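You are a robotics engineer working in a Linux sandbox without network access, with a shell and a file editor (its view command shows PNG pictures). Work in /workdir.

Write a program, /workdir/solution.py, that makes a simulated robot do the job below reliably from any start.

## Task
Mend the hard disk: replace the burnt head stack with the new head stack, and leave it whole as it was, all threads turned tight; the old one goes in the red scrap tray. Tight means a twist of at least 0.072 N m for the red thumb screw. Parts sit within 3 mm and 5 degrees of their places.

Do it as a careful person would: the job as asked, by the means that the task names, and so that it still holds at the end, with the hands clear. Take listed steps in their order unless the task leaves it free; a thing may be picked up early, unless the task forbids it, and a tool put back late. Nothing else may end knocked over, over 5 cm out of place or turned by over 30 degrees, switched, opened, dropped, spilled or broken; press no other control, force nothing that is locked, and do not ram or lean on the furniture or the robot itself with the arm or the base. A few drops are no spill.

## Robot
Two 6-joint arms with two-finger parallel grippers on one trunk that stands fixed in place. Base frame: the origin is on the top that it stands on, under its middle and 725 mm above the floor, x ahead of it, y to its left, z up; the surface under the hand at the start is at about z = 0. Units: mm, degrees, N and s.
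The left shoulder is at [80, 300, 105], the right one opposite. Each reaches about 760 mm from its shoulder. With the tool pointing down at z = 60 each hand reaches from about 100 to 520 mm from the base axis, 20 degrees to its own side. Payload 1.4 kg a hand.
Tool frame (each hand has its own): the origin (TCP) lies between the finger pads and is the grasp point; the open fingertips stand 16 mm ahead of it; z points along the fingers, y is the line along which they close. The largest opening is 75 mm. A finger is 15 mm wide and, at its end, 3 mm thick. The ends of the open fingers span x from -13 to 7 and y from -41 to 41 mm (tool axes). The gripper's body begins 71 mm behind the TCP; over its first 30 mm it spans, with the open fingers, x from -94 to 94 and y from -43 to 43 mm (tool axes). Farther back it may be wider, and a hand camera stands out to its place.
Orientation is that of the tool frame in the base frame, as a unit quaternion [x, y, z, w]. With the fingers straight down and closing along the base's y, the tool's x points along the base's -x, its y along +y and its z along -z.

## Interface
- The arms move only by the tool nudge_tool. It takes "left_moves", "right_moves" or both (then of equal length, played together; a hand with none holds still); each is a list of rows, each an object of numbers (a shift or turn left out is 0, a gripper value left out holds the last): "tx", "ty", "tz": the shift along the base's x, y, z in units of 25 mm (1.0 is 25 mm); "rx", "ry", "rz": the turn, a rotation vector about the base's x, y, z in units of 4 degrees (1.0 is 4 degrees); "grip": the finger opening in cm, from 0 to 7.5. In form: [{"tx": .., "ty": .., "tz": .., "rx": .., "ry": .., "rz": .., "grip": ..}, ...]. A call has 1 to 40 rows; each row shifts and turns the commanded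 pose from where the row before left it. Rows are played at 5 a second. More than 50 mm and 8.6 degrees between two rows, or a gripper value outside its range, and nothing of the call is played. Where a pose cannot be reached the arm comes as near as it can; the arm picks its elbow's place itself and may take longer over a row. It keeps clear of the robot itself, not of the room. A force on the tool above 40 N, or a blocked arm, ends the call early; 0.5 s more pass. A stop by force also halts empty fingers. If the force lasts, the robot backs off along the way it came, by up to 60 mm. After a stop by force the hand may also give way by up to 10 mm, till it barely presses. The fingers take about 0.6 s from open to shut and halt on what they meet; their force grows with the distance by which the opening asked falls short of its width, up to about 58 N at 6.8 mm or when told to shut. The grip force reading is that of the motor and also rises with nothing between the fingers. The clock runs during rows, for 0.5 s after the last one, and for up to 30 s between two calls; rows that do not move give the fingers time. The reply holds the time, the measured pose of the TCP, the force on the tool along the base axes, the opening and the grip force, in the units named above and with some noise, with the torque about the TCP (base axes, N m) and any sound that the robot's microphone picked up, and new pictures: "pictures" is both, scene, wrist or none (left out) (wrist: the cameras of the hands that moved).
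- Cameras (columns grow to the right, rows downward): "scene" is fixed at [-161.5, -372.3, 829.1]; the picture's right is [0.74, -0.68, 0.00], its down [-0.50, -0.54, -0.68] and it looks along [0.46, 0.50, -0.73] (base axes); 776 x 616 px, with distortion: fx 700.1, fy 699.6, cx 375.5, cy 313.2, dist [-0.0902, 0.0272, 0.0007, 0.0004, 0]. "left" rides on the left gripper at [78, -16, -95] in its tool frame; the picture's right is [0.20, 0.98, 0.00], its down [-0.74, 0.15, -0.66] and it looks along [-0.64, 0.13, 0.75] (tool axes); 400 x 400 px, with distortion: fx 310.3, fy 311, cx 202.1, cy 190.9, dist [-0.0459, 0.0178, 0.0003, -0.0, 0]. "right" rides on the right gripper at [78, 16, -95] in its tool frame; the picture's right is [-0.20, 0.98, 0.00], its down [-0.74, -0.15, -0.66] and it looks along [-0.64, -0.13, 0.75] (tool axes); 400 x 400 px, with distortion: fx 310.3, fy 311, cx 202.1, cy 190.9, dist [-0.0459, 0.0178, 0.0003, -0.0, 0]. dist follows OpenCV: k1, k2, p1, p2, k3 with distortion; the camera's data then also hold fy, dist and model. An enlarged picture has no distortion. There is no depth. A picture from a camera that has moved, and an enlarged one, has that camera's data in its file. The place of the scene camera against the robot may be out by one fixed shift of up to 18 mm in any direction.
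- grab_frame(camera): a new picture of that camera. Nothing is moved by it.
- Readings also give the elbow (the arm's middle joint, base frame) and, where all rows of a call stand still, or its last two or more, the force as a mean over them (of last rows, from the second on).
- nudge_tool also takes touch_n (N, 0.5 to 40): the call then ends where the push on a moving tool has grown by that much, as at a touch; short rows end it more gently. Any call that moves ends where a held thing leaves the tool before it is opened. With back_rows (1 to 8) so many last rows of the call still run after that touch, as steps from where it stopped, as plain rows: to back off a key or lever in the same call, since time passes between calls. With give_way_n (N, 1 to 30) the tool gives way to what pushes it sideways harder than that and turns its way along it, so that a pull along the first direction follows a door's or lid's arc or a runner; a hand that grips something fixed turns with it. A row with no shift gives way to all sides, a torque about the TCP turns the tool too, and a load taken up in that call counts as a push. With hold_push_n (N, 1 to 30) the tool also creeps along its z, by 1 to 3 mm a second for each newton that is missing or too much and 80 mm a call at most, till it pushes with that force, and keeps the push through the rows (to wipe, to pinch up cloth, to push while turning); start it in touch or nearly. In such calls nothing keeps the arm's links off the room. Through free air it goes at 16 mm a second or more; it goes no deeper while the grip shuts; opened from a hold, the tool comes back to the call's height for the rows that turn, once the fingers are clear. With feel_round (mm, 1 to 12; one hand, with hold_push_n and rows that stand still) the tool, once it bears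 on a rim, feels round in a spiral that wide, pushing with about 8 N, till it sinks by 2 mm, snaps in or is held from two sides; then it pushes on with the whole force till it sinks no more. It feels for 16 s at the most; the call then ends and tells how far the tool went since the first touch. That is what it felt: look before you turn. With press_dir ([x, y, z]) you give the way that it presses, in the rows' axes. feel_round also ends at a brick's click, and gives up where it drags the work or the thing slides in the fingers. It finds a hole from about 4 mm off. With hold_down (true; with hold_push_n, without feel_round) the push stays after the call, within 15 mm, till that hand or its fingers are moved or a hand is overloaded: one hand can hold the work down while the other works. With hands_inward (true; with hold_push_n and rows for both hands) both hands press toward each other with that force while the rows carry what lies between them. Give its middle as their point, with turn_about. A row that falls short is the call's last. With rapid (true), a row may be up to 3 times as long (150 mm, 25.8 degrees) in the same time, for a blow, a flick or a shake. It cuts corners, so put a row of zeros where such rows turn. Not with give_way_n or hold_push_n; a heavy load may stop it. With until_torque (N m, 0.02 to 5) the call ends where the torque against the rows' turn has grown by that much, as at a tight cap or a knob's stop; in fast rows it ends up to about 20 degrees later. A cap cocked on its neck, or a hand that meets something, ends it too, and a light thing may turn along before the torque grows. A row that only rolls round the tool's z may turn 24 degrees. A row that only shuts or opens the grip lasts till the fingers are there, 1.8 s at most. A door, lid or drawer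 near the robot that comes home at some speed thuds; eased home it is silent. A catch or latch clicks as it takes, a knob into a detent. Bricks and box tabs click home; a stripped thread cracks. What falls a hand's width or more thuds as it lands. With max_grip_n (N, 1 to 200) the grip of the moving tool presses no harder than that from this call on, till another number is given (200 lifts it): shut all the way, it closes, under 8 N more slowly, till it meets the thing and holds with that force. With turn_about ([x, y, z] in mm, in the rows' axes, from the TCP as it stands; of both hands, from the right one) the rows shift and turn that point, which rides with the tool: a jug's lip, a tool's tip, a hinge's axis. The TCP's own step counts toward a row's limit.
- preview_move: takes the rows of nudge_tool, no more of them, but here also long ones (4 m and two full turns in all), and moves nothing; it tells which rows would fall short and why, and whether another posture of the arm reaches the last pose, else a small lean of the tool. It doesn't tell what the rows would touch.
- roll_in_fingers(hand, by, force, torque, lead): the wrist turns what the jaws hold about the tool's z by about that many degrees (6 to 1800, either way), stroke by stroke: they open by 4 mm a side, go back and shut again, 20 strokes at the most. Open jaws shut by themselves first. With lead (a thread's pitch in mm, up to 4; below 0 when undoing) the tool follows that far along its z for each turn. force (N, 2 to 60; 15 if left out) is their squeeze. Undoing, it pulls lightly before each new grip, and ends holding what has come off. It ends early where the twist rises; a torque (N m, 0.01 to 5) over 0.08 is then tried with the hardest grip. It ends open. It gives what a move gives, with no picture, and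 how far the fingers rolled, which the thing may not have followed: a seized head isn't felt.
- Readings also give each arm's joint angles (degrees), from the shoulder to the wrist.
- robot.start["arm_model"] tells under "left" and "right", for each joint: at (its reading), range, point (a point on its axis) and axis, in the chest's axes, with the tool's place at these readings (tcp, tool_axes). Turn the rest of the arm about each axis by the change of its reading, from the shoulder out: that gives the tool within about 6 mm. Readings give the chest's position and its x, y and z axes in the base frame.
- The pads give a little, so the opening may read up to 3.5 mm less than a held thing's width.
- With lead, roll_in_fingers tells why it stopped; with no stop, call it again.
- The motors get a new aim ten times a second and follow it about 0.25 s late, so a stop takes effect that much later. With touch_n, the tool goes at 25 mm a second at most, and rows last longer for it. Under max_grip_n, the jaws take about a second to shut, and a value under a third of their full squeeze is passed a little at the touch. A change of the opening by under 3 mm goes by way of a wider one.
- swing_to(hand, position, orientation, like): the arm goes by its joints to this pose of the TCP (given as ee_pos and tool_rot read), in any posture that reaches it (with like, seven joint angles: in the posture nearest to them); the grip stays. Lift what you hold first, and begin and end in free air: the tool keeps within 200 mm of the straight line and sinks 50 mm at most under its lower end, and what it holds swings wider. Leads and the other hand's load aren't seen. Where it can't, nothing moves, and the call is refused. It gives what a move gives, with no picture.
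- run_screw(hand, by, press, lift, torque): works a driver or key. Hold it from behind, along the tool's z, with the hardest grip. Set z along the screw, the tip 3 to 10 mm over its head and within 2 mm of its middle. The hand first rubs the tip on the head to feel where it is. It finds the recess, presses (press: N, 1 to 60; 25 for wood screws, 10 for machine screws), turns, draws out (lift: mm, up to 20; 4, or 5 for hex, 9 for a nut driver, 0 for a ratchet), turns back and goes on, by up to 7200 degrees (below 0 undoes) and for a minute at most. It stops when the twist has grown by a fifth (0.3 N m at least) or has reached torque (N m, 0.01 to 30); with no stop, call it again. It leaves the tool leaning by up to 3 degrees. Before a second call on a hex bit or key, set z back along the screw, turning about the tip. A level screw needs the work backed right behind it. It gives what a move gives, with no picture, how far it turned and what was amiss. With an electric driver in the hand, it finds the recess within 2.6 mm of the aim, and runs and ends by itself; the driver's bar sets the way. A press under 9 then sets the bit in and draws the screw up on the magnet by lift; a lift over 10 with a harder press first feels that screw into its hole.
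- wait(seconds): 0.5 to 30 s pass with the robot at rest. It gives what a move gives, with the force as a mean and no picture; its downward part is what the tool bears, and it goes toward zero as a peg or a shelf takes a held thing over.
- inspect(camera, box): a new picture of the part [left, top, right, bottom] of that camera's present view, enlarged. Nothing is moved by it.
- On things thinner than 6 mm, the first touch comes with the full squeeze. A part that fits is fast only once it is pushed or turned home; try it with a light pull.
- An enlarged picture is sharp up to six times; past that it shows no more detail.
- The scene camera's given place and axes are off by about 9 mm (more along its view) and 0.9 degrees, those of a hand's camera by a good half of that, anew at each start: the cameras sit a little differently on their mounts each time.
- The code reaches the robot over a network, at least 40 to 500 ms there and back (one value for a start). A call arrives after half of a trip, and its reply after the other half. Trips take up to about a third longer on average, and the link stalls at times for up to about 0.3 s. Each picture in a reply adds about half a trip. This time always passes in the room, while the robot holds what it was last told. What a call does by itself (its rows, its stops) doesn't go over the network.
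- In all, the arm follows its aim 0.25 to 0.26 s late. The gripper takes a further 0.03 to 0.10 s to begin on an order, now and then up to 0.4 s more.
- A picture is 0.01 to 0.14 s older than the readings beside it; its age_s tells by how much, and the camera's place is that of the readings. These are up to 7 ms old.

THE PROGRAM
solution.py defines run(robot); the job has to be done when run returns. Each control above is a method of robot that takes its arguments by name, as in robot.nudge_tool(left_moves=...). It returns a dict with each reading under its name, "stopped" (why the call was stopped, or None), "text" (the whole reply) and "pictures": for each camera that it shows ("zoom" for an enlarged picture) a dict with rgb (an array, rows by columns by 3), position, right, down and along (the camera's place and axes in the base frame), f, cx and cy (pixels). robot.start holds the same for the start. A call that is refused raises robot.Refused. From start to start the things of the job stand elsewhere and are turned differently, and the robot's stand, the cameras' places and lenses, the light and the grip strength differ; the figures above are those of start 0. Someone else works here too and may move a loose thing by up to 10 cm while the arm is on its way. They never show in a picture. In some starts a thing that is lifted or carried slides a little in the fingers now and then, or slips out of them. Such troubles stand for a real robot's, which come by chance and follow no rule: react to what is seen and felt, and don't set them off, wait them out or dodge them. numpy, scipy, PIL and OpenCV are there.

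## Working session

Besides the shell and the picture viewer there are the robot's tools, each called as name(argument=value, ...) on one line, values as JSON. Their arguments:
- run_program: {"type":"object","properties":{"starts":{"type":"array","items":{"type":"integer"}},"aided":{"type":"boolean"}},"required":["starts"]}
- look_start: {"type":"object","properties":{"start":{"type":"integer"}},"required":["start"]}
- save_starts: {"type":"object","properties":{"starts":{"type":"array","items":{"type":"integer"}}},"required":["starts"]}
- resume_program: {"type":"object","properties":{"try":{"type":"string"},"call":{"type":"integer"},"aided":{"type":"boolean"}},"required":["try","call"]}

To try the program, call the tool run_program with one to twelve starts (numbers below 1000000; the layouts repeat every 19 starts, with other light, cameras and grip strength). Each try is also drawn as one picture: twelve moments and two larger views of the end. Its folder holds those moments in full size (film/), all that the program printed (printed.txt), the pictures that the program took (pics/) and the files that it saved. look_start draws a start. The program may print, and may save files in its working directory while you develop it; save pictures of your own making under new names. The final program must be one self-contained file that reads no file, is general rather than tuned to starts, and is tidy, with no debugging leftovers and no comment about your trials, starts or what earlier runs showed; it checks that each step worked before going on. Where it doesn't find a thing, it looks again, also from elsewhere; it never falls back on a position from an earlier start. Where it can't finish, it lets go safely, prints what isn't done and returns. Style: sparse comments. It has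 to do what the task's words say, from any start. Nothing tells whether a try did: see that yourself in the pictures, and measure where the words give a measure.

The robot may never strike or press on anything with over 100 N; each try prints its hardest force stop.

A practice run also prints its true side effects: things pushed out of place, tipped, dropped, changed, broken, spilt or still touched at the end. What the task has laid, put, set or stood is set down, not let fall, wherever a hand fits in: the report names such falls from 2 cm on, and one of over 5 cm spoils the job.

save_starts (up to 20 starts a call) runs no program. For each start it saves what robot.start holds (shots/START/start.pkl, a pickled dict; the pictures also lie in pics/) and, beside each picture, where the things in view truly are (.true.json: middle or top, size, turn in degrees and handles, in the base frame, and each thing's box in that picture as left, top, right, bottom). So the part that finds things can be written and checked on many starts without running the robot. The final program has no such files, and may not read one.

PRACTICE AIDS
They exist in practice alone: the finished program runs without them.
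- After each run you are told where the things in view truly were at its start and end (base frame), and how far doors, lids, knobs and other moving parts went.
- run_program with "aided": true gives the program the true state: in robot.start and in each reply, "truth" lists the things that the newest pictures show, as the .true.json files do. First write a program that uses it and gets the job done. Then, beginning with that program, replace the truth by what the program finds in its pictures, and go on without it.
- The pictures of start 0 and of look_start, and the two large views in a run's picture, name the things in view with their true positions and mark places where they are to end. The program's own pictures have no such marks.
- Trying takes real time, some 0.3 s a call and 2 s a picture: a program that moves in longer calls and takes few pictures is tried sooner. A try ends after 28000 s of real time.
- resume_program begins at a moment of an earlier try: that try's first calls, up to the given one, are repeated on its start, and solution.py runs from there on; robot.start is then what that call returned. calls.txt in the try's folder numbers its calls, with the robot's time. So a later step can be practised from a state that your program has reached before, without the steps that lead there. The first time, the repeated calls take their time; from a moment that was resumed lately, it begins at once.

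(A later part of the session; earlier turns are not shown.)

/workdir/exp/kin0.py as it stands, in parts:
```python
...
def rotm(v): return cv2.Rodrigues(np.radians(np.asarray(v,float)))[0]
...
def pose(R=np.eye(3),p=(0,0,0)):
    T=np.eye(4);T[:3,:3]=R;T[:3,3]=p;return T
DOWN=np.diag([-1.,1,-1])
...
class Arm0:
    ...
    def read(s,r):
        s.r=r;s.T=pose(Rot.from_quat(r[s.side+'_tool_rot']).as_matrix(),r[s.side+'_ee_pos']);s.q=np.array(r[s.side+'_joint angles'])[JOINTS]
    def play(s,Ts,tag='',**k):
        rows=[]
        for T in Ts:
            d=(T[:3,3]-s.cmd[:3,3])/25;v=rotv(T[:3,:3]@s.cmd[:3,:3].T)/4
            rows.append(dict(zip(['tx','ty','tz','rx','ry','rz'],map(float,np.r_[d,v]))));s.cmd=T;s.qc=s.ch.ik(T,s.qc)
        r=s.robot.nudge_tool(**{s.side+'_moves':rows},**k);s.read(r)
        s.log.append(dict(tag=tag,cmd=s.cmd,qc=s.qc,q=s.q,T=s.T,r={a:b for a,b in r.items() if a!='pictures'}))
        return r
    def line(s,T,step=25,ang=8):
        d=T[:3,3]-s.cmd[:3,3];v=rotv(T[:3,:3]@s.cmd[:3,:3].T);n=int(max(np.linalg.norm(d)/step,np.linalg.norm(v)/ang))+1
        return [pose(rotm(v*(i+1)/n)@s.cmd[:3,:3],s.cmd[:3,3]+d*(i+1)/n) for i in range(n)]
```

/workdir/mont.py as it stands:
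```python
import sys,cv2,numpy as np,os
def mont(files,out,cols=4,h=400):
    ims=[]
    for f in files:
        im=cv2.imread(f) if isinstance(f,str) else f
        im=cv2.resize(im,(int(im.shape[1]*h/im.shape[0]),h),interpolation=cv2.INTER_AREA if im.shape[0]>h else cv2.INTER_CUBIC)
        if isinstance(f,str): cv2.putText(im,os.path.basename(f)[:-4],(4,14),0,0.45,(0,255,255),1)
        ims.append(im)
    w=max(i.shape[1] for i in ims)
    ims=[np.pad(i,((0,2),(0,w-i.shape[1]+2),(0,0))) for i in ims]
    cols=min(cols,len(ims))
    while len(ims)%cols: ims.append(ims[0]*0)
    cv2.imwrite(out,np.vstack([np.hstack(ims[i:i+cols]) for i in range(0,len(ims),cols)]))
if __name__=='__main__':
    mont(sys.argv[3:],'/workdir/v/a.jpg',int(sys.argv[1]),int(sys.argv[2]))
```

View /workdir/v/p.png

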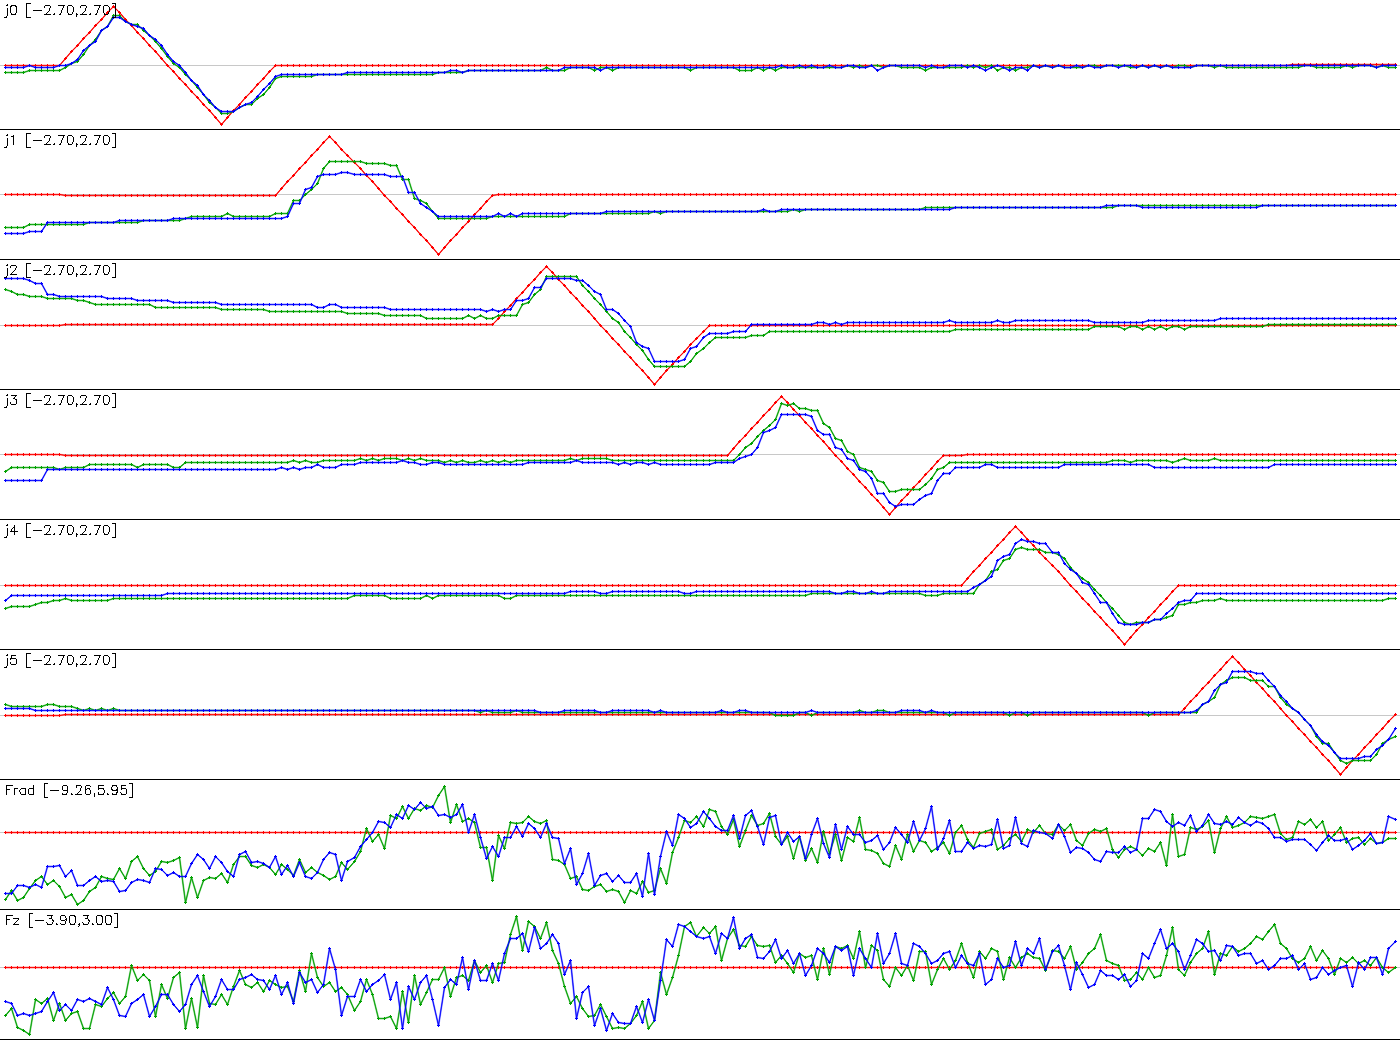

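```bash
cd /workdir; cat exp/kin0.py > solution.py; cat >> solution.py <<'EOF'
def proj(p,X):
    R=np.array([p['right'],p['down'],p['along']]);c=R@(np.array(X,float)-p['position'])
    K=np.array([[p['f'],0,p['cx']],[0,p['fy'],p['cy']],[0,0,1]])
    return cv2.projectPoints(c[None],np.zeros(3),np.zeros(3),K,p['dist'])[0].ravel(),c[2]
def run(robot):
    a=Arm0(robot,'left');S=robot.start['pictures']['scene'];pics=[]
    def sz(X,w,tag):
        u,z=proj(S,X);h=max(w*S['f']/z/2,51)
        p=robot.inspect(camera='scene',box=[int(u[0]-h*1.26),int(u[1]-h),int(u[0]+h*1.26),int(u[1]+h)])['pictures']['zoom'];pics.append((tag,a.T,a.q,p))
    def hz(b,tag):
        p=robot.inspect(camera='left',box=b)['pictures']['zoom'];pics.append((tag,a.T,a.q,p))
    t={o['name']:np.array(o['centre']) for o in robot.start['truth'] if 'centre' in o}
    c=t['hard disk cover']
    sz(c-[0,0,10],170,'disk');sz(t['screw holder'],100,'holder');sz(t['head stack stand'],100,'stand');sz(t['red scrap tray'],130,'tray');sz(t['new head stack'],100,'stack')
    p=c+[-66,43.5,0];az=np.degrees(np.arctan2(p[1]-300,p[0]-60))
    T=pose(rotm([0,0,az])@DOWN,np.r_[p[:2],90]);a.play(a.line(T));
    T=pose(rotm([0,0,az])@DOWN,np.r_[p[:2],66]);a.play(a.line(T)+[T]*2)
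    hz([0,0,400,400],'s');hz([130,60,270,200],'sz');hz([70,110,150,190],'f1');hz([250,140,330,220],'f2')
    T=pose(rotm([0,0,az])@DOWN,np.r_[p[:2],100]);a.play(a.line(T)+[T]*2)
    robot.nudge_tool(left_moves=[{'grip':2.0}]*3);hz([150,110,250,210],'f20')
    for roll in [0,45,90,0,-45,-90]:
        T=pose(rotm([0,0,az+roll])@DOWN,np.r_[p[:2],95]);a.play(a.line(T)+[T]*2)
        sz(T[:3,3]+[0,0,30],100,'fing')
    pickle.dump(dict(pics=pics,start=robot.start),open('cal.pkl','wb'))
EOF
```

```text
(no output)
```

run_program(starts=[3,6], aided=true)

```text
start 3: the program ran to its end; ended at 23 s after 26 calls; force stops 0; side effects: none; picture: runs/006_start3/film.png
truly, at the start (base frame, mm): new head stack middle [267.0, -53.0, 7.0], turned -31.0 degrees; hard disk cover middle [260.0, 100.0, 32.0], turned -90.0 degrees; red thumb screw middle [194.0, 144.0, 34.0], turned -90.0 degrees; red thumb screw middle [326.0, 143.0, 34.0], turned -90.0 degrees; red thumb screw middle [194.0, 57.0, 34.0], turned -90.0 degrees; red thumb screw middle [326.0, 56.0, 34.0], turned -90.0 degrees; red scrap tray top [419.0, 122.0, 4.0], turned 93.0 degrees; slim laptop drive middle [415.0, -250.0, 23.0], turned -90.0 degrees; drive rest middle [415.0, -250.0, 9.0], turned -90.0 degrees; yellow shock pad middle [410.0, -345.0, 3.0], turned -96.0 degrees; screw holder middle [290.0, 265.0, 6.0], turned -90.0 degrees; bridge board middle [390.0, -420.0, 8.0], turned -85.0 degrees; orange sealing frame middle [252.0, -255.0, 7.0], turned -88.0 degrees; red scrap tray middle [419.0, 122.0, 12.0], turned 93.0 degrees; rugged case shell middle [260.0, -420.0, 23.0], turned -90.0 degrees; head stack stand middle [208.0, 265.0, 12.0], turned -90.0 degrees
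truly, at the end (base frame, mm): new head stack middle [267.0, -53.0, 7.0], turned -31.0 degrees; hard disk cover middle [260.0, 100.0, 32.0], turned -90.0 degrees; red thumb screw middle [194.0, 144.0, 34.0], turned -90.0 degrees; red thumb screw middle [326.0, 143.0, 34.0], turned -90.0 degrees; red thumb screw middle [194.0, 57.0, 34.0], turned -90.0 degrees; red thumb screw middle [326.0, 56.0, 34.0], turned -90.0 degrees; red scrap tray top [419.0, 122.0, 4.0], turned 93.0 degrees; slim laptop drive middle [415.0, -250.0, 23.0], turned -90.0 degrees; hard disk body middle [260.0, 100.0, 17.0], turned -90.0 degrees; drive rest middle [415.0, -250.0, 9.0], turned -90.0 degrees; yellow shock pad middle [410.0, -345.0, 3.0], turned -96.0 degrees; head stack stand middle [208.0, 265.0, 12.0], turned -90.0 degrees; bridge board middle [390.0, -420.0, 8.0], turned -85.0 degrees; screw holder middle [290.0, 265.0, 6.0], turned -90.0 degrees; orange sealing frame middle [252.0, -255.0, 7.0], turned -88.0 degrees; rugged case shell middle [260.0, -420.0, 23.0], turned -90.0 degrees

start 6: the program ran to its end; ended at 23 s after 26 calls; force stops 0; side effects: none; picture: runs/006_start6/film.png
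truly, at the start (base frame, mm): new head stack middle [290.0, -95.0, 7.0], turned 11.0 degrees; hard disk cover middle [210.0, 0.0, 32.0], turned -90.0 degrees; red thumb screw middle [144.0, 44.0, 34.0], turned -90.0 degrees; red thumb screw middle [276.0, 43.0, 34.0], turned -90.0 degrees; red thumb screw middle [144.0, -43.0, 34.0], turned -90.0 degrees; red thumb screw middle [276.0, -44.0, 34.0], turned -90.0 degrees; red scrap tray top [345.0, 160.0, 4.0], turned -90.0 degrees; slim laptop drive middle [365.0, -350.0, 23.0], turned -90.0 degrees; red scrap tray middle [345.0, 160.0, 12.0], turned -90.0 degrees; screw holder middle [240.0, 165.0, 6.0], turned -90.0 degrees; orange sealing frame middle [202.0, -355.0, 7.0], turned -88.0 degrees; portable drive leaflet middle [534.0, -520.0, 133.0], turned -90.0 degrees; hard disk leaflet middle [517.0, 25.0, 133.0], turned -90.0 degrees; head stack stand middle [158.0, 165.0, 12.0], turned -90.0 degrees; rugged case shell middle [210.0, -520.0, 23.0], turned -90.0 degrees; hard disk body middle [210.0, 0.0, 17.0], turned -90.0 degrees
truly, at the end (base frame, mm): new head stack middle [290.0, -95.0, 7.0], turned 11.0 degrees; hard disk cover middle [210.0, 0.0, 32.0], turned -90.0 degrees; red thumb screw middle [276.0, 43.0, 34.0], turned -90.0 degrees; red thumb screw middle [276.0, -44.0, 34.0], turned -90.0 degrees; red scrap tray top [345.0, 160.0, 4.0], turned -90.0 degrees; slim laptop drive middle [365.0, -350.0, 23.0], turned -90.0 degrees; screw holder middle [240.0, 165.0, 6.0], turned -90.0 degrees; orange sealing frame middle [202.0, -355.0, 7.0], turned -88.0 degrees; red scrap tray middle [345.0, 160.0, 12.0], turned -90.0 degrees; portable drive leaflet middle [534.0, -520.0, 133.0], turned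 -90.0 degrees; rugged case shell middle [210.0, -520.0, 23.0], turned -90.0 degrees; hard disk leaflet middle [517.0, 25.0, 133.0], turned -90.0 degrees
```

```bash
cd /workdir; python3 -c "
import glob,cv2
from mont import mont
f=sorted(glob.glob('runs/006_start3/pics/*zoom.png'));g=sorted(glob.glob('runs/006_start6/pics/*zoom.png'))
mont([f[0],g[0],f[4],g[4]],'v/a.jpg',2,616)
mont(f[5:10]+[cv2.imread(x)[100:616,130:646] for x in f[10:]]+[g[6]],'v/b.jpg',4,400)
"
```

```text
(no output)
```

View /workdir/v/a.jpg

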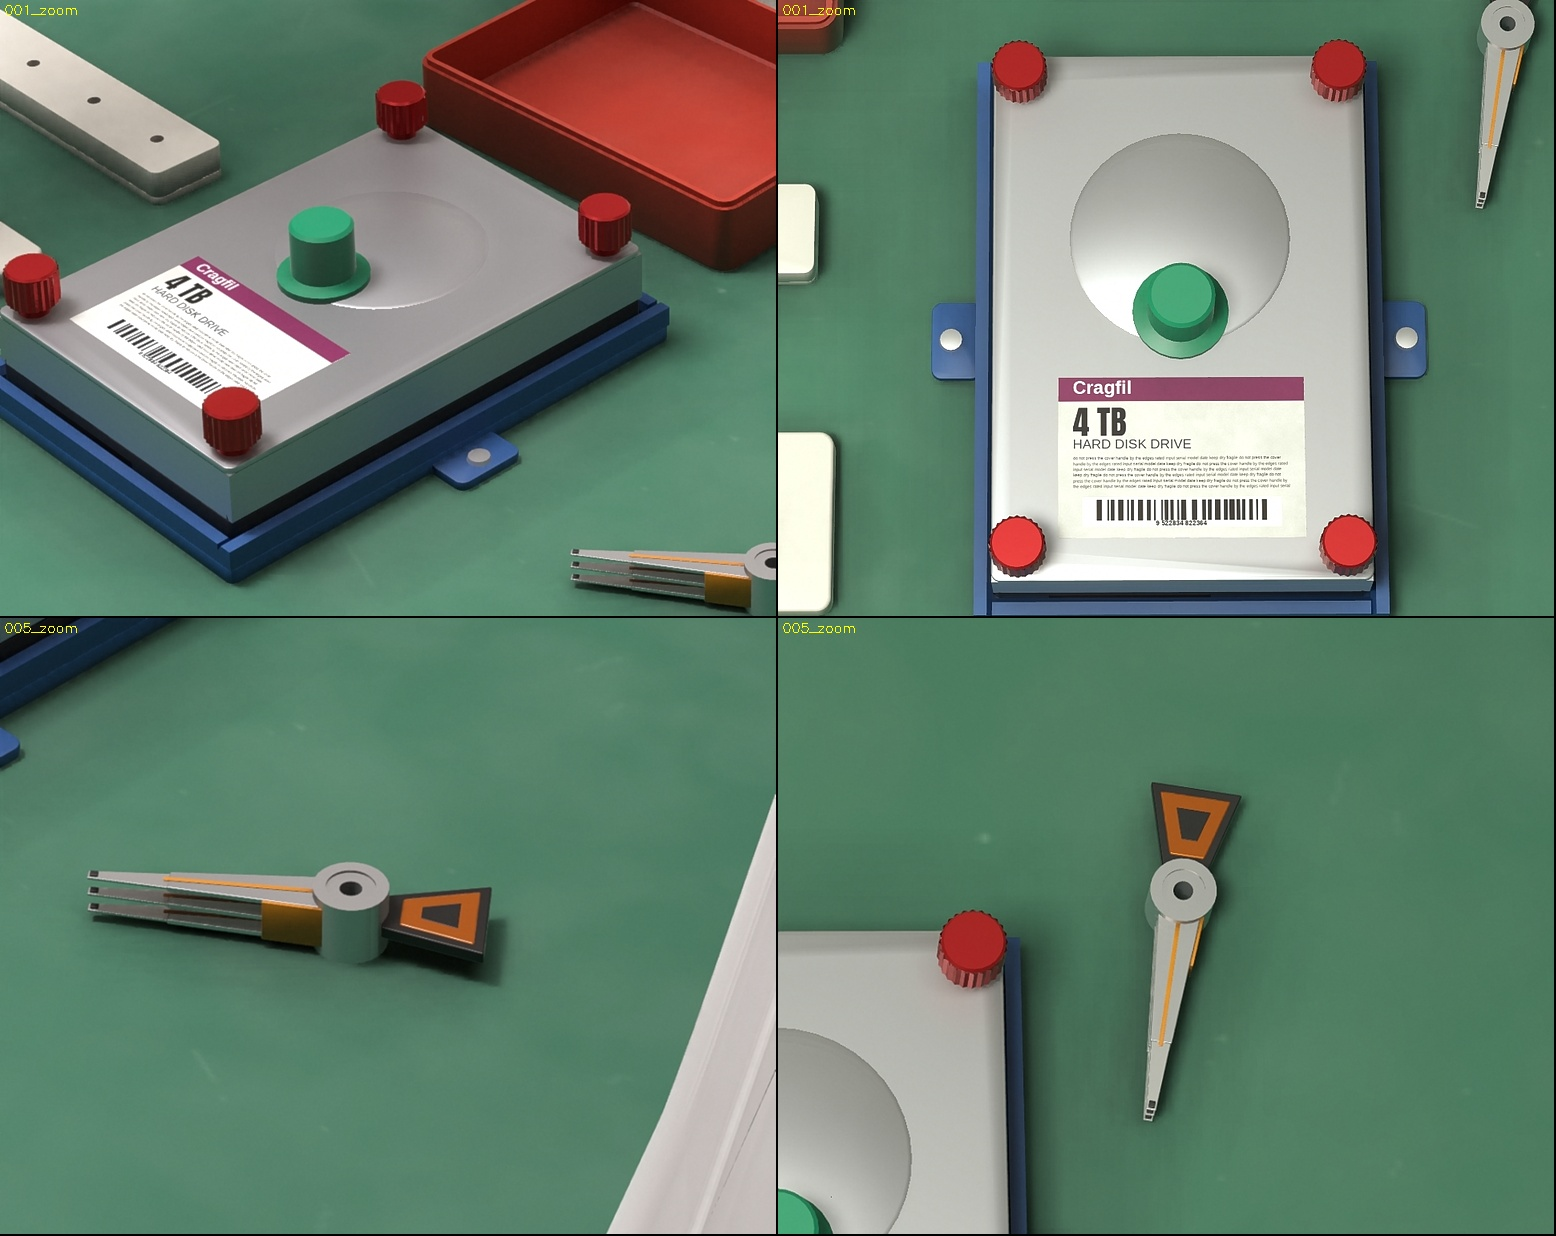

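View /workdir/v/b.jpg

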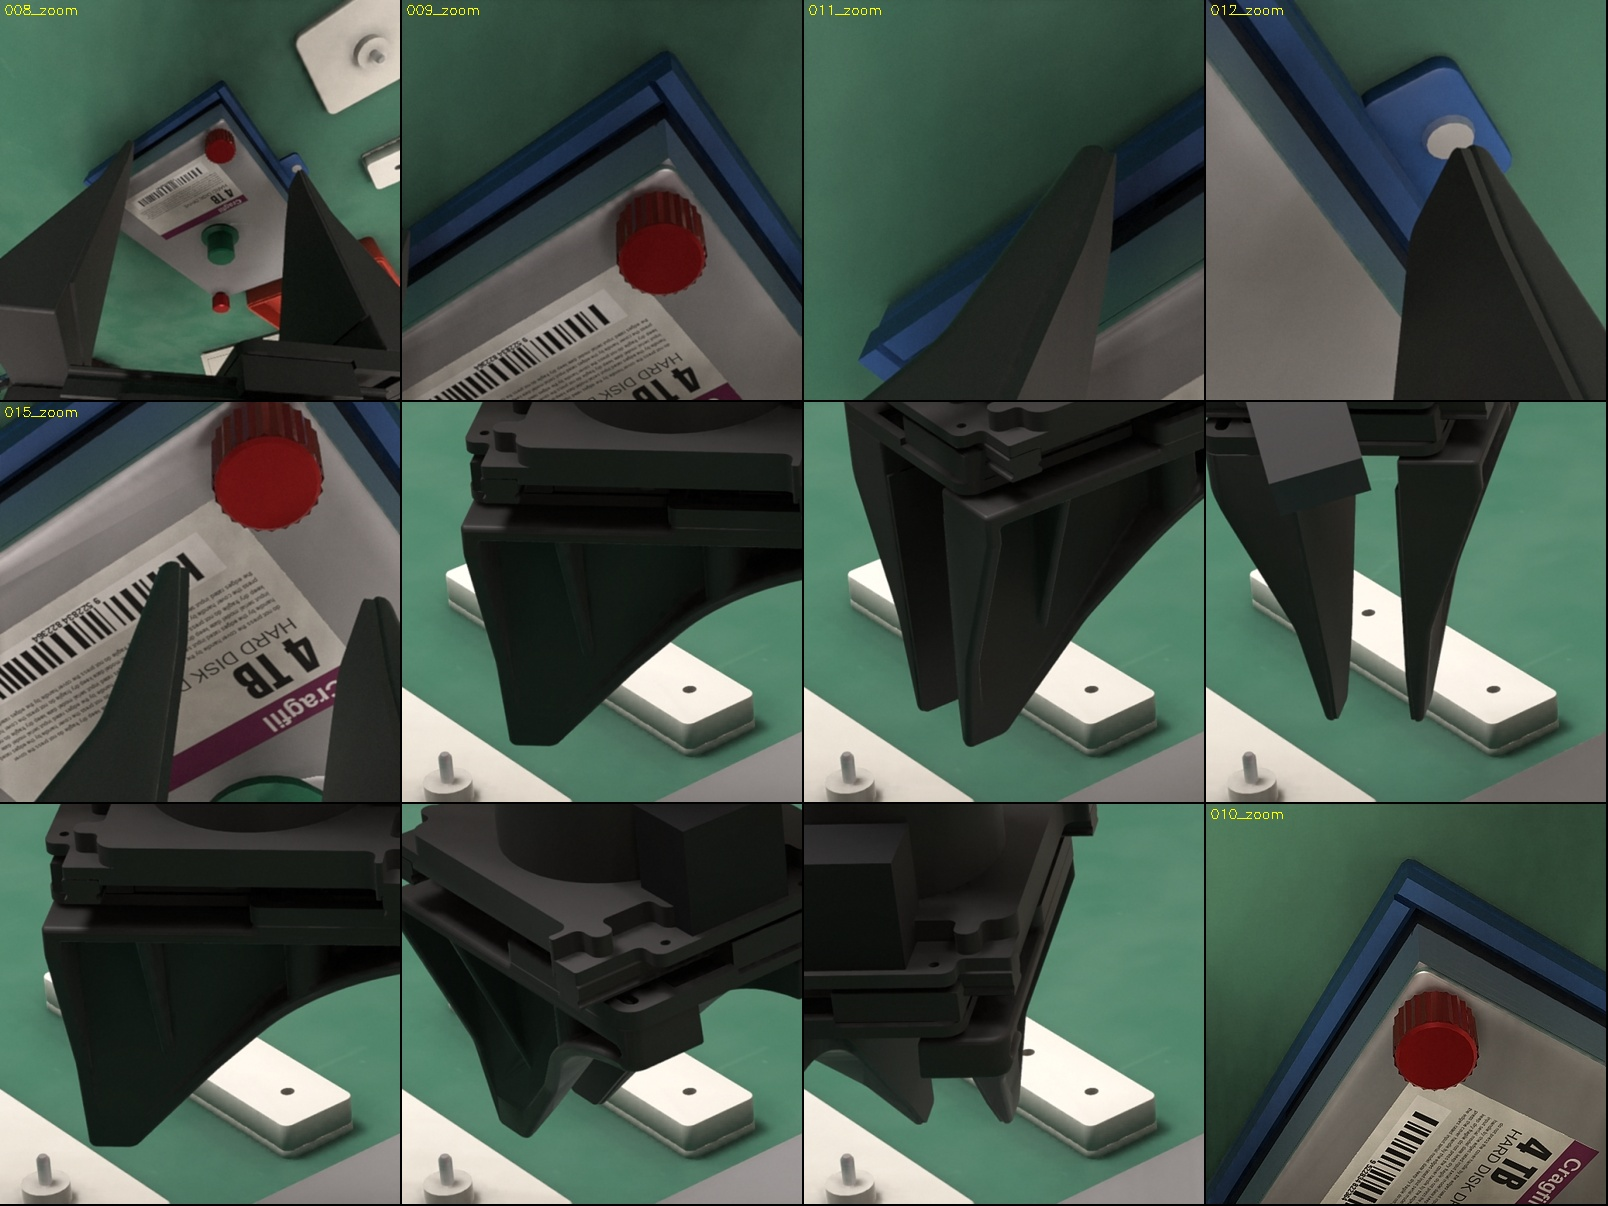

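```bash
cd /workdir; cat > src/a_geom.py <<'EOF'
import cv2
import numpy as np
from scipy.spatial import ConvexHull
from scipy.spatial.transform import Rotation

cv2.setNumThreads(1)

# ---------------------------------------------------------------- geometry (mm, degrees)

UP = np.array([0.0, 0.0, 1.0])
DOWN = np.diag([-1.0, 1.0, -1.0])
norm = np.linalg.norm


def unit(v):
    v = np.asarray(v, float)
    return v / (norm(v, axis=-1, keepdims=True) + 1e-12)


def rotm(v):
    return cv2.Rodrigues(np.radians(np.asarray(v, float)))[0]


def rotv(R):
    return Rotation.from_matrix(R[:3, :3]).as_rotvec(degrees=True)


def rotz(angle):
    return rotm([0, 0, angle])


def pose(p=(0, 0, 0), R=np.eye(3)):
    T = np.eye(4)
    T[:3, :3], T[:3, 3] = R, p
    return T


def flat_pose(x, y, z, yaw=0.0):
    return pose([x, y, z], rotz(yaw))


def inv(T):
    return pose(-T[:3, :3].T @ T[:3, 3], T[:3, :3].T)


def apply(T, X):
    return np.asarray(X, float) @ T[:3, :3].T + T[:3, 3]


def shifted(T, d):
    return pose(T[:3, 3] + d, T[:3, :3])


def twist_pose(x):
    return pose(x[:3], rotm(x[3:]))


def pose_twist(T):
    return np.r_[T[:3, 3], rotv(T)]


def adjoint(T):
    """Takes a small twist in the frame T to the frame in which T is given."""
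    R = T[:3, :3]
    return np.block([[R, np.radians(np.cross(T[:3, 3], R.T).T)], [np.zeros((3, 3)), R]])


def wrap(angle, period=360.0):
    return (angle + period / 2) % period - period / 2


def bearing(v):
    return np.degrees(np.arctan2(v[1], v[0]))


def heading(angle):
    return rotz(angle)[:, 0]


def yaw_of(T):
    return bearing(T[:2, 0])


def tilt_of(T):
    return np.degrees(np.arccos(np.clip(T[2, 2], -1, 1)))


def spread(*sigmas):
    return np.diag(np.square(np.array(sigmas, float)))


def circle(r, x=0.0, y=0.0, n=32):
    a = np.arange(n) * 2 * np.pi / n
    return np.c_[np.cos(a), np.sin(a)] * r / np.cos(np.pi / n) + [x, y]


def rect(x0, x1, y0, y1, r=0.0):
    corners = np.array([[x1 - r, y1 - r], [x0 + r, y1 - r], [x0 + r, y0 + r], [x1 - r, y0 + r]], float)
    if not r:
        return corners
    a = np.radians(np.arange(4)[:, None] * 90 + np.linspace(0, 90, 5))
    return (corners[:, None] + r * np.stack([np.cos(a), np.sin(a)], -1)).reshape(-1, 2)


EOF
cat > src/b_vision.py <<'EOF'
# ---------------------------------------------------------------- fitting shapes to pictures

# What grows across an edge toward its inside; a minus sign means that it falls.
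RED, GREEN, BLUE, LIGHT, ANY = 1, 2, 3, 4, 5


class Picture:
    """An undistorted picture with its colour features, scaled so that 1 is a clear step."""

    def __init__(self, shot):
        self.rgb = np.ascontiguousarray(shot["rgb"]).astype(np.uint8)
        self.f, self.centre = shot["f"], np.array([shot["cx"], shot["cy"]])
        axes = np.array([shot["right"], shot["down"], shot["along"]]).T
        self.given = pose(shot["position"], Rotation.from_matrix(axes).as_matrix())
        self.size = np.array(self.rgb.shape[1::-1])
        self.blockers = []
        self.smooth = cv2.GaussianBlur(self.rgb.astype(np.float32), (0, 0), 0.8)
        r, g, b = cv2.split(self.smooth)
        total = r + g + b + 24
        light = np.log(total) / 0.25
        self.features = np.stack([(r - g) / total / 0.1, (g - np.maximum(r, b)) / total / 0.05,
                                  (b - g) / total / 0.1, light, light])

    def project(self, P):
        return P[..., :2] / np.maximum(P[..., 2:], 1) * self.f + self.centre

    def rays(self, uv):
        d = (np.asarray(uv, float) - self.centre) / self.f
        return np.concatenate([d, np.ones_like(d[..., :1])], -1)

    def holds(self, uv, margin=0):
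        return ((uv >= margin) & (uv <= self.size - 1 - margin)).all(-1)

    def feature(self, kind, uv):
        u = np.clip(np.rint(uv[..., 0]).astype(np.int32), 0, self.size[0] - 1)
        v = np.clip(np.rint(uv[..., 1]).astype(np.int32), 0, self.size[1] - 1)
        return self.features[abs(kind) - 1, v, u]

    def contrast(self, kind, uv, reach):
        step = self.feature(kind, uv - reach) - self.feature(kind, uv + reach)
        return np.clip(np.where(kind == ANY, abs(step), np.sign(kind) * step), -0.3, 1)


def hull_planes(points, grow=0.0):
    planes = np.unique(ConvexHull(points).equations.round(4), axis=0)
    planes[:, 3] -= grow
    return planes


def hidden(X, eye, solids):
    """Which points have a convex solid between them and the eye."""
    out = np.zeros(len(X), bool)
    for planes in solids:
        start = X @ planes[:, :3].T + planes[:, 3]
        slope = planes[:, :3] @ eye + planes[:, 3] - start
        t = -start / np.where(abs(slope) < 1e-9, 1e-9, slope)
        out |= np.where(slope < 0, t, 0).max(1).clip(0) < np.where(slope < 0, 1, t).min(1).clip(None, 1)
    return out


class Shape:
    """A thing built of upright convex prisms, kept as points along their edges."""

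    def __init__(self):
        self.rows = np.zeros((0, 15))
        self.solids, self.corners, self.names = [], [], []

    def prism(self, name, outline, z0, z1, rim=0, crease=0, step=2.5, foot=None, side=None):
        foot, side = (rim if k is None else k for k in (foot, side))
        part, rows = len(self.names), []
        a = np.c_[outline, np.zeros(len(outline))]
        along = np.roll(a, -1, 0) - a
        out = unit(np.cross(along, UP))
        for i, (p, d, n) in enumerate(zip(a, along, out)):
            count = max(1, round(norm(d) / step))
            for s in (np.arange(count) + 0.5) / count:
                if z1 == z0:
                    rows.append([*(p + s * d + z1 * UP), *unit(d), *UP, *(0.02 * n - UP), rim, 0, part])
                else:
                    rows.append([*(p + s * d + z1 * UP), *unit(d), *UP, *n, rim, crease, part])
                    rows.append([*(p + s * d + z0 * UP), *unit(d), *-UP, *n, foot, 0, part])
            count = round((z1 - z0) / step * 1.5)
            for s in (np.arange(count) + 0.5) / max(count, 1):
                rows.append([*(p + (z0 + s * (z1 - z0)) * UP), *UP, *out[i - 1], *n, side, 0, part])
        rows = np.array(rows)
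        self.rows = np.vstack([self.rows, rows[(rows[:, 12:14] != 0).any(1)]])
        self.names.append(name)
        if z1 > z0:
            few = a[::len(a) // 16] if len(a) > 24 else a
            self.corners.append(np.vstack([few + z0 * UP, few + z1 * UP]))
            self.solids.append(hull_planes(self.corners[-1], -0.12))
        return self

    def plus(self, other, T=np.eye(4), edges=True):
        both, rows = Shape(), other.rows.copy() if edges else other.rows[:0].copy()
        rows[:, :12] = (rows[:, :12].reshape(-1, 3) @ T[:3, :3].T).reshape(-1, 12)
        rows[:, :3] += T[:3, 3]
        rows[:, 14] += len(self.names)
        both.rows, both.names = np.vstack([self.rows, rows]), self.names + other.names
        both.solids = self.solids + other.solids_at(T)
        both.corners = self.corners + [apply(T, c) for c in other.corners]
        return both

    def solids_at(self, T):
        return [planes @ inv(T) for planes in self.solids]

    def edges(self, pic, T):
        """The edge points in view: row, pixel, outward normal, kind, pixel shift for a twist."""
        eye, rows = inv(T)[:3, 3], self.rows
        sight = unit(eye - rows[:, :3])
        first, second = (sight * rows[:, 6:9]).sum(1), (sight * rows[:, 9:12]).sum(1)
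        both = (first > 0) & (second > 0)
        kind = np.where(both, rows[:, 13], np.where((first > 0) | (second > 0), rows[:, 12], 0)).astype(int)
        P = apply(T, rows[:, :3])
        keep = np.flatnonzero((kind != 0) & (P[:, 2] > 20) & pic.holds(pic.project(P), 4))
        keep = keep[~hidden(P[keep], np.zeros(3), pic.blockers)]
        keep = keep[~hidden(rows[keep, :3], eye, self.solids)]
        rows, P, R = rows[keep], P[keep], T[:3, :3]
        flow = np.zeros((len(P), 2, 3))
        flow[:, 0, 0] = flow[:, 1, 1] = 1
        flow[:, :, 2] = -P[:, :2] / P[:, 2:]
        flow = (flow * (pic.f / P[:, 2, None, None])) @ R
        facing = np.where(first[keep, None] > 0, rows[:, 6:9], rows[:, 9:12])
        other = rows[:, 6:9] + rows[:, 9:12] - facing
        outward = other - facing * (other * facing).sum(1, keepdims=True)
        normal = unit(np.einsum("nij,nj->ni", flow, rows[:, 3:6])[:, ::-1] * [1, -1])
        normal *= np.sign(np.einsum("ni,nij,nj->n", normal, flow, outward))[:, None]
        flow = np.concatenate([flow, np.radians(np.cross(rows[:, None, :3], flow))], 2)
        return keep, pic.project(P), normal, kind[keep], flow


def find_edges(pic, uv, normal, kind, reach):
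    """Offset along each normal of the best edge of its kind, and how clear that edge is."""
    s = np.arange(-reach - 2, reach + 3, dtype=np.float32)
    line = (uv[:, None] + normal[:, None] * s[:, None]).astype(np.float32)
    aside = (normal[:, None, ::-1] * [1.5, -1.5]).astype(np.float32)
    colour = sum(cv2.remap(pic.smooth, line + k * aside, None, cv2.INTER_LINEAR,
                           borderMode=cv2.BORDER_REPLICATE) for k in (-1, 0, 1)) / 3
    slope = norm(colour[:, 2:] - colour[:, :-2], axis=2)
    low, mid, high = slope[:, :-2], slope[:, 1:-1], slope[:, 2:]
    sharp = mid / (norm(colour[:, 2:-2], axis=2) + 30)
    fits = pic.contrast(kind[:, None], line[:, 2:-2], normal[:, None] * 2.5).clip(0)
    score = np.where(kind[:, None] == ANY, 1, fits) * sharp / (sharp + 0.08) * ((mid >= low) & (mid > high))
    i = np.arange(len(uv))
    k = (score * (1 - 0.4 * (s[2:-2] / reach) ** 2)).argmax(1)
    bend = np.maximum(2 * mid[i, k] - low[i, k] - high[i, k], 1e-6)
    return s[2:-2][k] + np.clip((high[i, k] - low[i, k]) / bend / 2, -0.5, 0.5), score[i, k]


def search(pic, shape, T, cov, tries=1200):
    """Coarse random search for the pose whose outline stands out best."""
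    _, uv, normal, kind, flow = shape.edges(pic, T)
    rng = np.random.default_rng(0)
    if len(uv) < 8:
        return T
    pick = rng.permutation(len(uv))[:160]
    uv, normal, flow = (a[pick].astype(np.float32) for a in (uv, normal, flow))
    best, root = np.zeros((1, 6)), np.linalg.cholesky(cov + 1e-9 * np.eye(6))
    blur = np.median(norm(flow @ root, axis=(1, 2)))
    while blur > 1.5:
        x = best[rng.integers(len(best), size=tries)] + rng.normal(size=(tries, 6)) @ root.T
        x[:len(best)] = best
        at = uv + (x.astype(np.float32) @ flow.reshape(-1, 6).T).reshape(tries, -1, 2)
        reach = rng.uniform(2, 2.5 + blur / 3, (len(uv), 1)).astype(np.float32)
        score = (pic.contrast(kind[pick], at, normal * reach) * pic.holds(at)).mean(1)
        best = x[np.argsort(-score)[:10]]
        root, blur, tries = root * 0.55, blur * 0.55, max(400, tries * 2 // 3)
    return T @ twist_pose(best[0])


class Fit:
    """The pose of a shape in a camera's frame, from pictures taken at one place."""

    def __init__(self, pics, shape, T, cov, coarse=True, tries=1200):
        guess, prior = T, np.linalg.inv(cov + 1e-9 * np.eye(6))
        if coarse:
            T = search(pics[0], shape, T, cov, tries)
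        self.shape, self.info, self.share, self.count, self.matches = shape, np.zeros((6, 6)), 0.0, 0, []
        for reach in (7, 4, 3):
            self.matches = []
            for pic in pics:
                keep, uv, normal, kind, flow = shape.edges(pic, T)
                if len(keep):
                    offset, score = find_edges(pic, uv, normal, kind, reach)
                    self.matches.append((keep, offset, score, np.einsum("ni,nij->nj", normal, flow), uv, normal, pic))
            if not self.matches:
                break
            keep, offset, score, J = (np.concatenate([m[i] for m in self.matches]) for i in range(4))
            x, away = np.zeros(6), pose_twist(inv(guess) @ T)
            for width in np.geomspace(reach, max(0.6, reach / 6), 6):
                miss = offset - J @ x
                weight = np.where(score > 0.15, score, 0) / (1 + (miss / width) ** 2) ** 2
                self.info = (J.T * weight) @ J
                x = np.linalg.solve(self.info + prior, (J.T * weight) @ offset - prior @ away)
            T = T @ twist_pose(x)
            self.parts, self.good = shape.rows[keep, 14].astype(int), (score > 0.2) & (abs(offset - J @ x) < 1.5)
            self.share, self.count = self.good.mean(), self.good.sum()
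        self.T, self.cov = T, np.linalg.inv(self.info + prior)

    def seen(self, name):
        """How many edge points of that part were found, and how many were looked for."""
        if not self.matches:
            return 0, 0
        mine = np.isin(self.parts, [i for i, n in enumerate(self.shape.names) if n == name])
        return self.good[mine].sum(), mine.sum()


EOF
cat > dbg.py <<'EOF'
import cv2,numpy as np
def overlay(fit,pics,scale=2,T=None,text=''):
    out=[]
    for pic in pics:
        im=np.clip(255*(pic.rgb[:,:,::-1]/255.)**.75,0,255).astype(np.uint8)
        im=cv2.resize(im,None,fx=scale,fy=scale,interpolation=cv2.INTER_CUBIC)
        keep,uv,n,kind,_=fit.shape.edges(pic,fit.T if T is None else T)
        if len(keep):
            off,sc=find_edges(pic,uv,n,kind,3)
            for p,o,s in zip(uv,off,sc):
                q=tuple(int(round(a)) for a in ((p+.5)*scale-.5)*16)
                cv2.circle(im,q,14,(0,255,255) if s>.2 and abs(o)<1.5 else (255,0,255),-1,cv2.LINE_AA,4)
        cv2.putText(im,f'{text} {fit.share:.2f} {fit.count}',(4,im.shape[0]-8),0,.5,(255,255,255),1)
        out.append(im)
    return out
EOF
cat > exp/geo1.py <<'EOF'
import sys,pickle,time; sys.path[:0]=['exp','.']
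for f in ['src/a_geom.py','src/b_vision.py','dbg.py']: exec(open(f).read())
from mont import mont
np.set_printoptions(precision=2,suppress=True,linewidth=200)
G=dict(cx=73.5,cy=50.8,cz=30.6,cz0=14,l0=-61.5,l1=-24,l2=-17.5,ly=33,kr=8.7,kz=48.7,fr=13,fz=33,sr=7.3,sz0=35,sz1=44.7,bx=78.5,by=56,bz=10,ty=63.5,tz=4,tr=3)
def closed(g):
    s=Shape()
    s.prism('cover',rect(-g['cx'],g['cx'],-g['cy'],g['cy']),g['cz0'],g['cz'],-GREEN,0,4,foot=LIGHT,side=0)
    s.prism('label',rect(g['l0'],g['l1'],-g['ly'],g['ly']),g['cz'],g['cz'],LIGHT)
    s.prism('stripe',rect(g['l1'],g['l2'],-g['ly'],g['ly']),g['cz'],g['cz'],RED)
    s.prism('knob',circle(g['kr']),g['fz'],g['kz'],GREEN,foot=0)
    s.prism('flange',circle(g['fr']),g['cz'],g['fz'],GREEN)
    for x in (-66,66):
        for y in (-43.5,43.5): s.prism('screw',circle(g['sr'],x,y),g['sz0'],g['sz1'],RED)
    s.prism('cradle',rect(-g['bx'],g['bx'],-g['by'],g['by']),0,g['bz'],BLUE,0,4)
    s.prism('tab',rect(-11,11,-69,69),0,3)
    for y in (-1,1): s.prism('bolt',circle(g['tr'],0,y*g['ty'],12),g['tz'],g['tz'],LIGHT)
    return s
MOUNT=pose([78,-16,-95],Rotation.from_matrix(np.array([[.2,.98,0],[-.74,.15,-.66],[-.64,.13,.75]]).T).as_matrix())
def fingers(opening):
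    out=[]
    for s in (-1,1):
        P=np.array([[x,s*(opening/2+y),z] for x,y,z in [(7,0,16),(-7,0,16),(7,3,16),(-7,3,16),(18,0,-71),(-80,0,-71),(18,26,-71),(-80,26,-71)]])
        out.append(hull_planes(apply(inv(MOUNT),P),3))
    out.append(hull_planes(apply(inv(MOUNT),np.array([[x,y,z] for x in(-90,20) for y in (-90,90) for z in (-66,-100)]))))
    return out
if __name__=='__main__':
    sh=closed(G);ims=[];res={}
    for st in [0,3,4,6]:
        D=pickle.load(open(f'runs/004_start{st}/cal.pkl','rb'))
        c=[o for o in D['start']['truth'] if o['name']=='hard disk cover'][0]['centre'];W=flat_pose(c[0],c[1],0)
        res[st]=[]
        for i,shot in D['pics']:
            p=Picture(shot);p.blockers=fingers(75);T0=inv(p.given)@W
            A=adjoint(inv(T0));cov=A@spread(6,6,6,2.5,2.5,2.5)@A.T
            t=time.time();f=Fit([p],sh,T0,cov,tries=2500);f=Fit([p],sh,f.T,cov/9)
            l=D['log'][i];E=pose_twist(inv(p.given)@W@inv(f.T))
            if st==0:print(st,i,round(f.share,2),f.count,E,np.sqrt(np.diag(f.cov)),round(time.time()-t,2))
            res[st].append(dict(shot=shot,T=f.T,info=f.info,share=f.share,log=l,W=W))
            if i%16==1: ims+=overlay(f,[p],1.25)
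        print([round(r['share'],2).item() for r in res[st]])
    pickle.dump(res,open('exp/geo1.pkl','wb'))
    mont(ims,'v/a.jpg',4,500)
EOF
python3 exp/geo1.py
```

```text
0 1 0.95 408 [ 9.79 -1.19  2.94  1.05 -2.16  3.91] [0.12 0.11 0.18 0.19 0.14 0.08] 0.31
0 3 0.94 468 [ 6.9  -0.05  2.98  0.81 -1.69  3.87] [0.12 0.13 0.22 0.19 0.17 0.07] 0.26
0 5 0.97 482 [ 8.61  2.18  3.27  1.34 -2.    3.67] [0.12 0.13 0.22 0.18 0.16 0.07] 0.24
0 7 0.75 296 [10.96  0.18  3.09  0.83 -2.09  3.68] [0.14 0.13 0.23 0.23 0.19 0.09] 0.13
0 9 0.89 411 [ 8.52 -3.27  4.63 -0.44 -1.75  3.85] [0.15 0.12 0.17 0.16 0.12 0.07] 0.14
0 11 0.88 287 [ 8.07 -4.88  4.4  -1.23 -1.5   4.01] [0.16 0.15 0.28 0.2  0.24 0.11] 0.13
0 13 0.76 292 [ 8.02 -4.61  4.69 -1.23 -1.27  4.11] [0.17 0.14 0.3  0.21 0.21 0.09] 0.13
0 15 0.91 369 [10.33 -3.19  4.09 -0.45 -1.65  3.92] [0.16 0.1  0.17 0.18 0.15 0.09] 0.14
0 17 0.88 387 [ 9.55 -2.2   2.8   0.38 -1.62  4.08] [0.15 0.14 0.2  0.17 0.14 0.07] 0.14
0 19 0.93 450 [ 8.15  0.99  3.64  1.03 -1.76  3.62] [0.12 0.12 0.21 0.18 0.14 0.06] 0.13
0 21 0.91 409 [ 7.34 -0.71  3.62  1.35 -2.29  3.64] [0.14 0.14 0.24 0.18 0.23 0.1 ] 0.13
0 23 0.79 339 [ 9.06  1.22  4.18  1.66 -2.29  3.05] [0.15 0.15 0.2  0.16 0.17 0.08] 0.21
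0 25 0.79 353 [ 9.62  1.43  4.84  1.79 -3.23  2.11] [0.15 0.15 0.25 0.21 0.19 0.09] 0.14
0 27 0.79 326 [ 9.34 -1.53  4.66  1.05 -3.39  2.57] [0.14 0.13 0.23 0.21 0.23 0.1 ] 0.29
0 29 0.78 318 [11.79 -1.8   4.22  1.1  -2.97  3.02] [0.09 0.17 0.24 0.25 0.19 0.08] 0.2
0 31 0.94 312 [ 8.23 -0.59  3.49  1.51 -2.52  3.82] [0.1  0.12 0.16 0.17 0.19 0.1 ] 0.23
0 33 0.94 408 [10.01 -1.42  3.    1.22 -2.12  4.02] [0.09 0.09 0.14 0.15 0.12 0.07] 0.18
0 35 0.88 370 [ 9.67  1.27  3.15  1.56 -2.08  3.73] [0.13 0.14 0.22 0.2  0.2  0.09] 0.17
0 37 0.83 325 [ 7.51 -2.49  3.81  0.15 -1.62  4.04] [0.17 0.12 0.24 0.21 0.17 0.09] 0.15
0 39 0.82 336 [ 9.56 -2.5   3.56  0.17 -1.58  4.16] [0.23 0.13 0.28 0.19 0.16 0.08] 0.15
0 41 0.89 414 [ 8.71 -1.7   2.8   0.82 -1.71  4.03] [0.12 0.12 0.18 0.17 0.16 0.08] 0.18
0 43 0.93 453 [11.16 -0.9   4.01  1.23 -2.72  2.79] [0.11 0.11 0.19 0.17 0.2  0.08] 0.18
0 45 0.89 368 [10.3   0.    3.5   1.55 -2.85  3.04] [0.14 0.13 0.22 0.19 0.26 0.09] 0.19
0 47 0.89 412 [ 8.25  0.01  2.9   1.09 -1.73  4.03] [0.14 0.12 0.21 0.19 0.19 0.08] 0.18
[0.95, 0.94, 0.97, 0.75, 0.89, 0.88, 0.76, 0.91, 0.88, 0.93, 0.91, 0.79, 0.79, 0.79, 0.78, 0.94, 0.94, 0.88, 0.83, 0.82, 0.89, 0.93, 0.89, 0.89]
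[0.83, 0.83, 0.86, 0.79, 0.84, 0.81, 0.77, 0.71, 0.84, 0.87, 0.91, 0.89, 0.87, 0.95, 0.77, 0.92, 0.87, 0.86, 0.81, 0.69, 0.91, 0.91, 0.87, 0.85]
[0.9, 0.94, 0.89, 0.76, 0.92, 0.83, 0.8, 0.9, 0.87, 0.96, 0.9, 0.85, 0.79, 0.75, 0.93, 0.88, 0.89, 0.89, 0.83, 0.79, 0.93, 0.87, 0.86, 0.88]
[0.96, 0.95, 0.97, 0.84, 0.9, 0.77, 0.91, 0.95, 0.96, 0.91, 0.93, 0.95, 0.8, 0.96, 0.95, 0.89, 0.93, 0.89, 0.87, 0.89, 0.95, 0.93, 0.91, 0.88]
```

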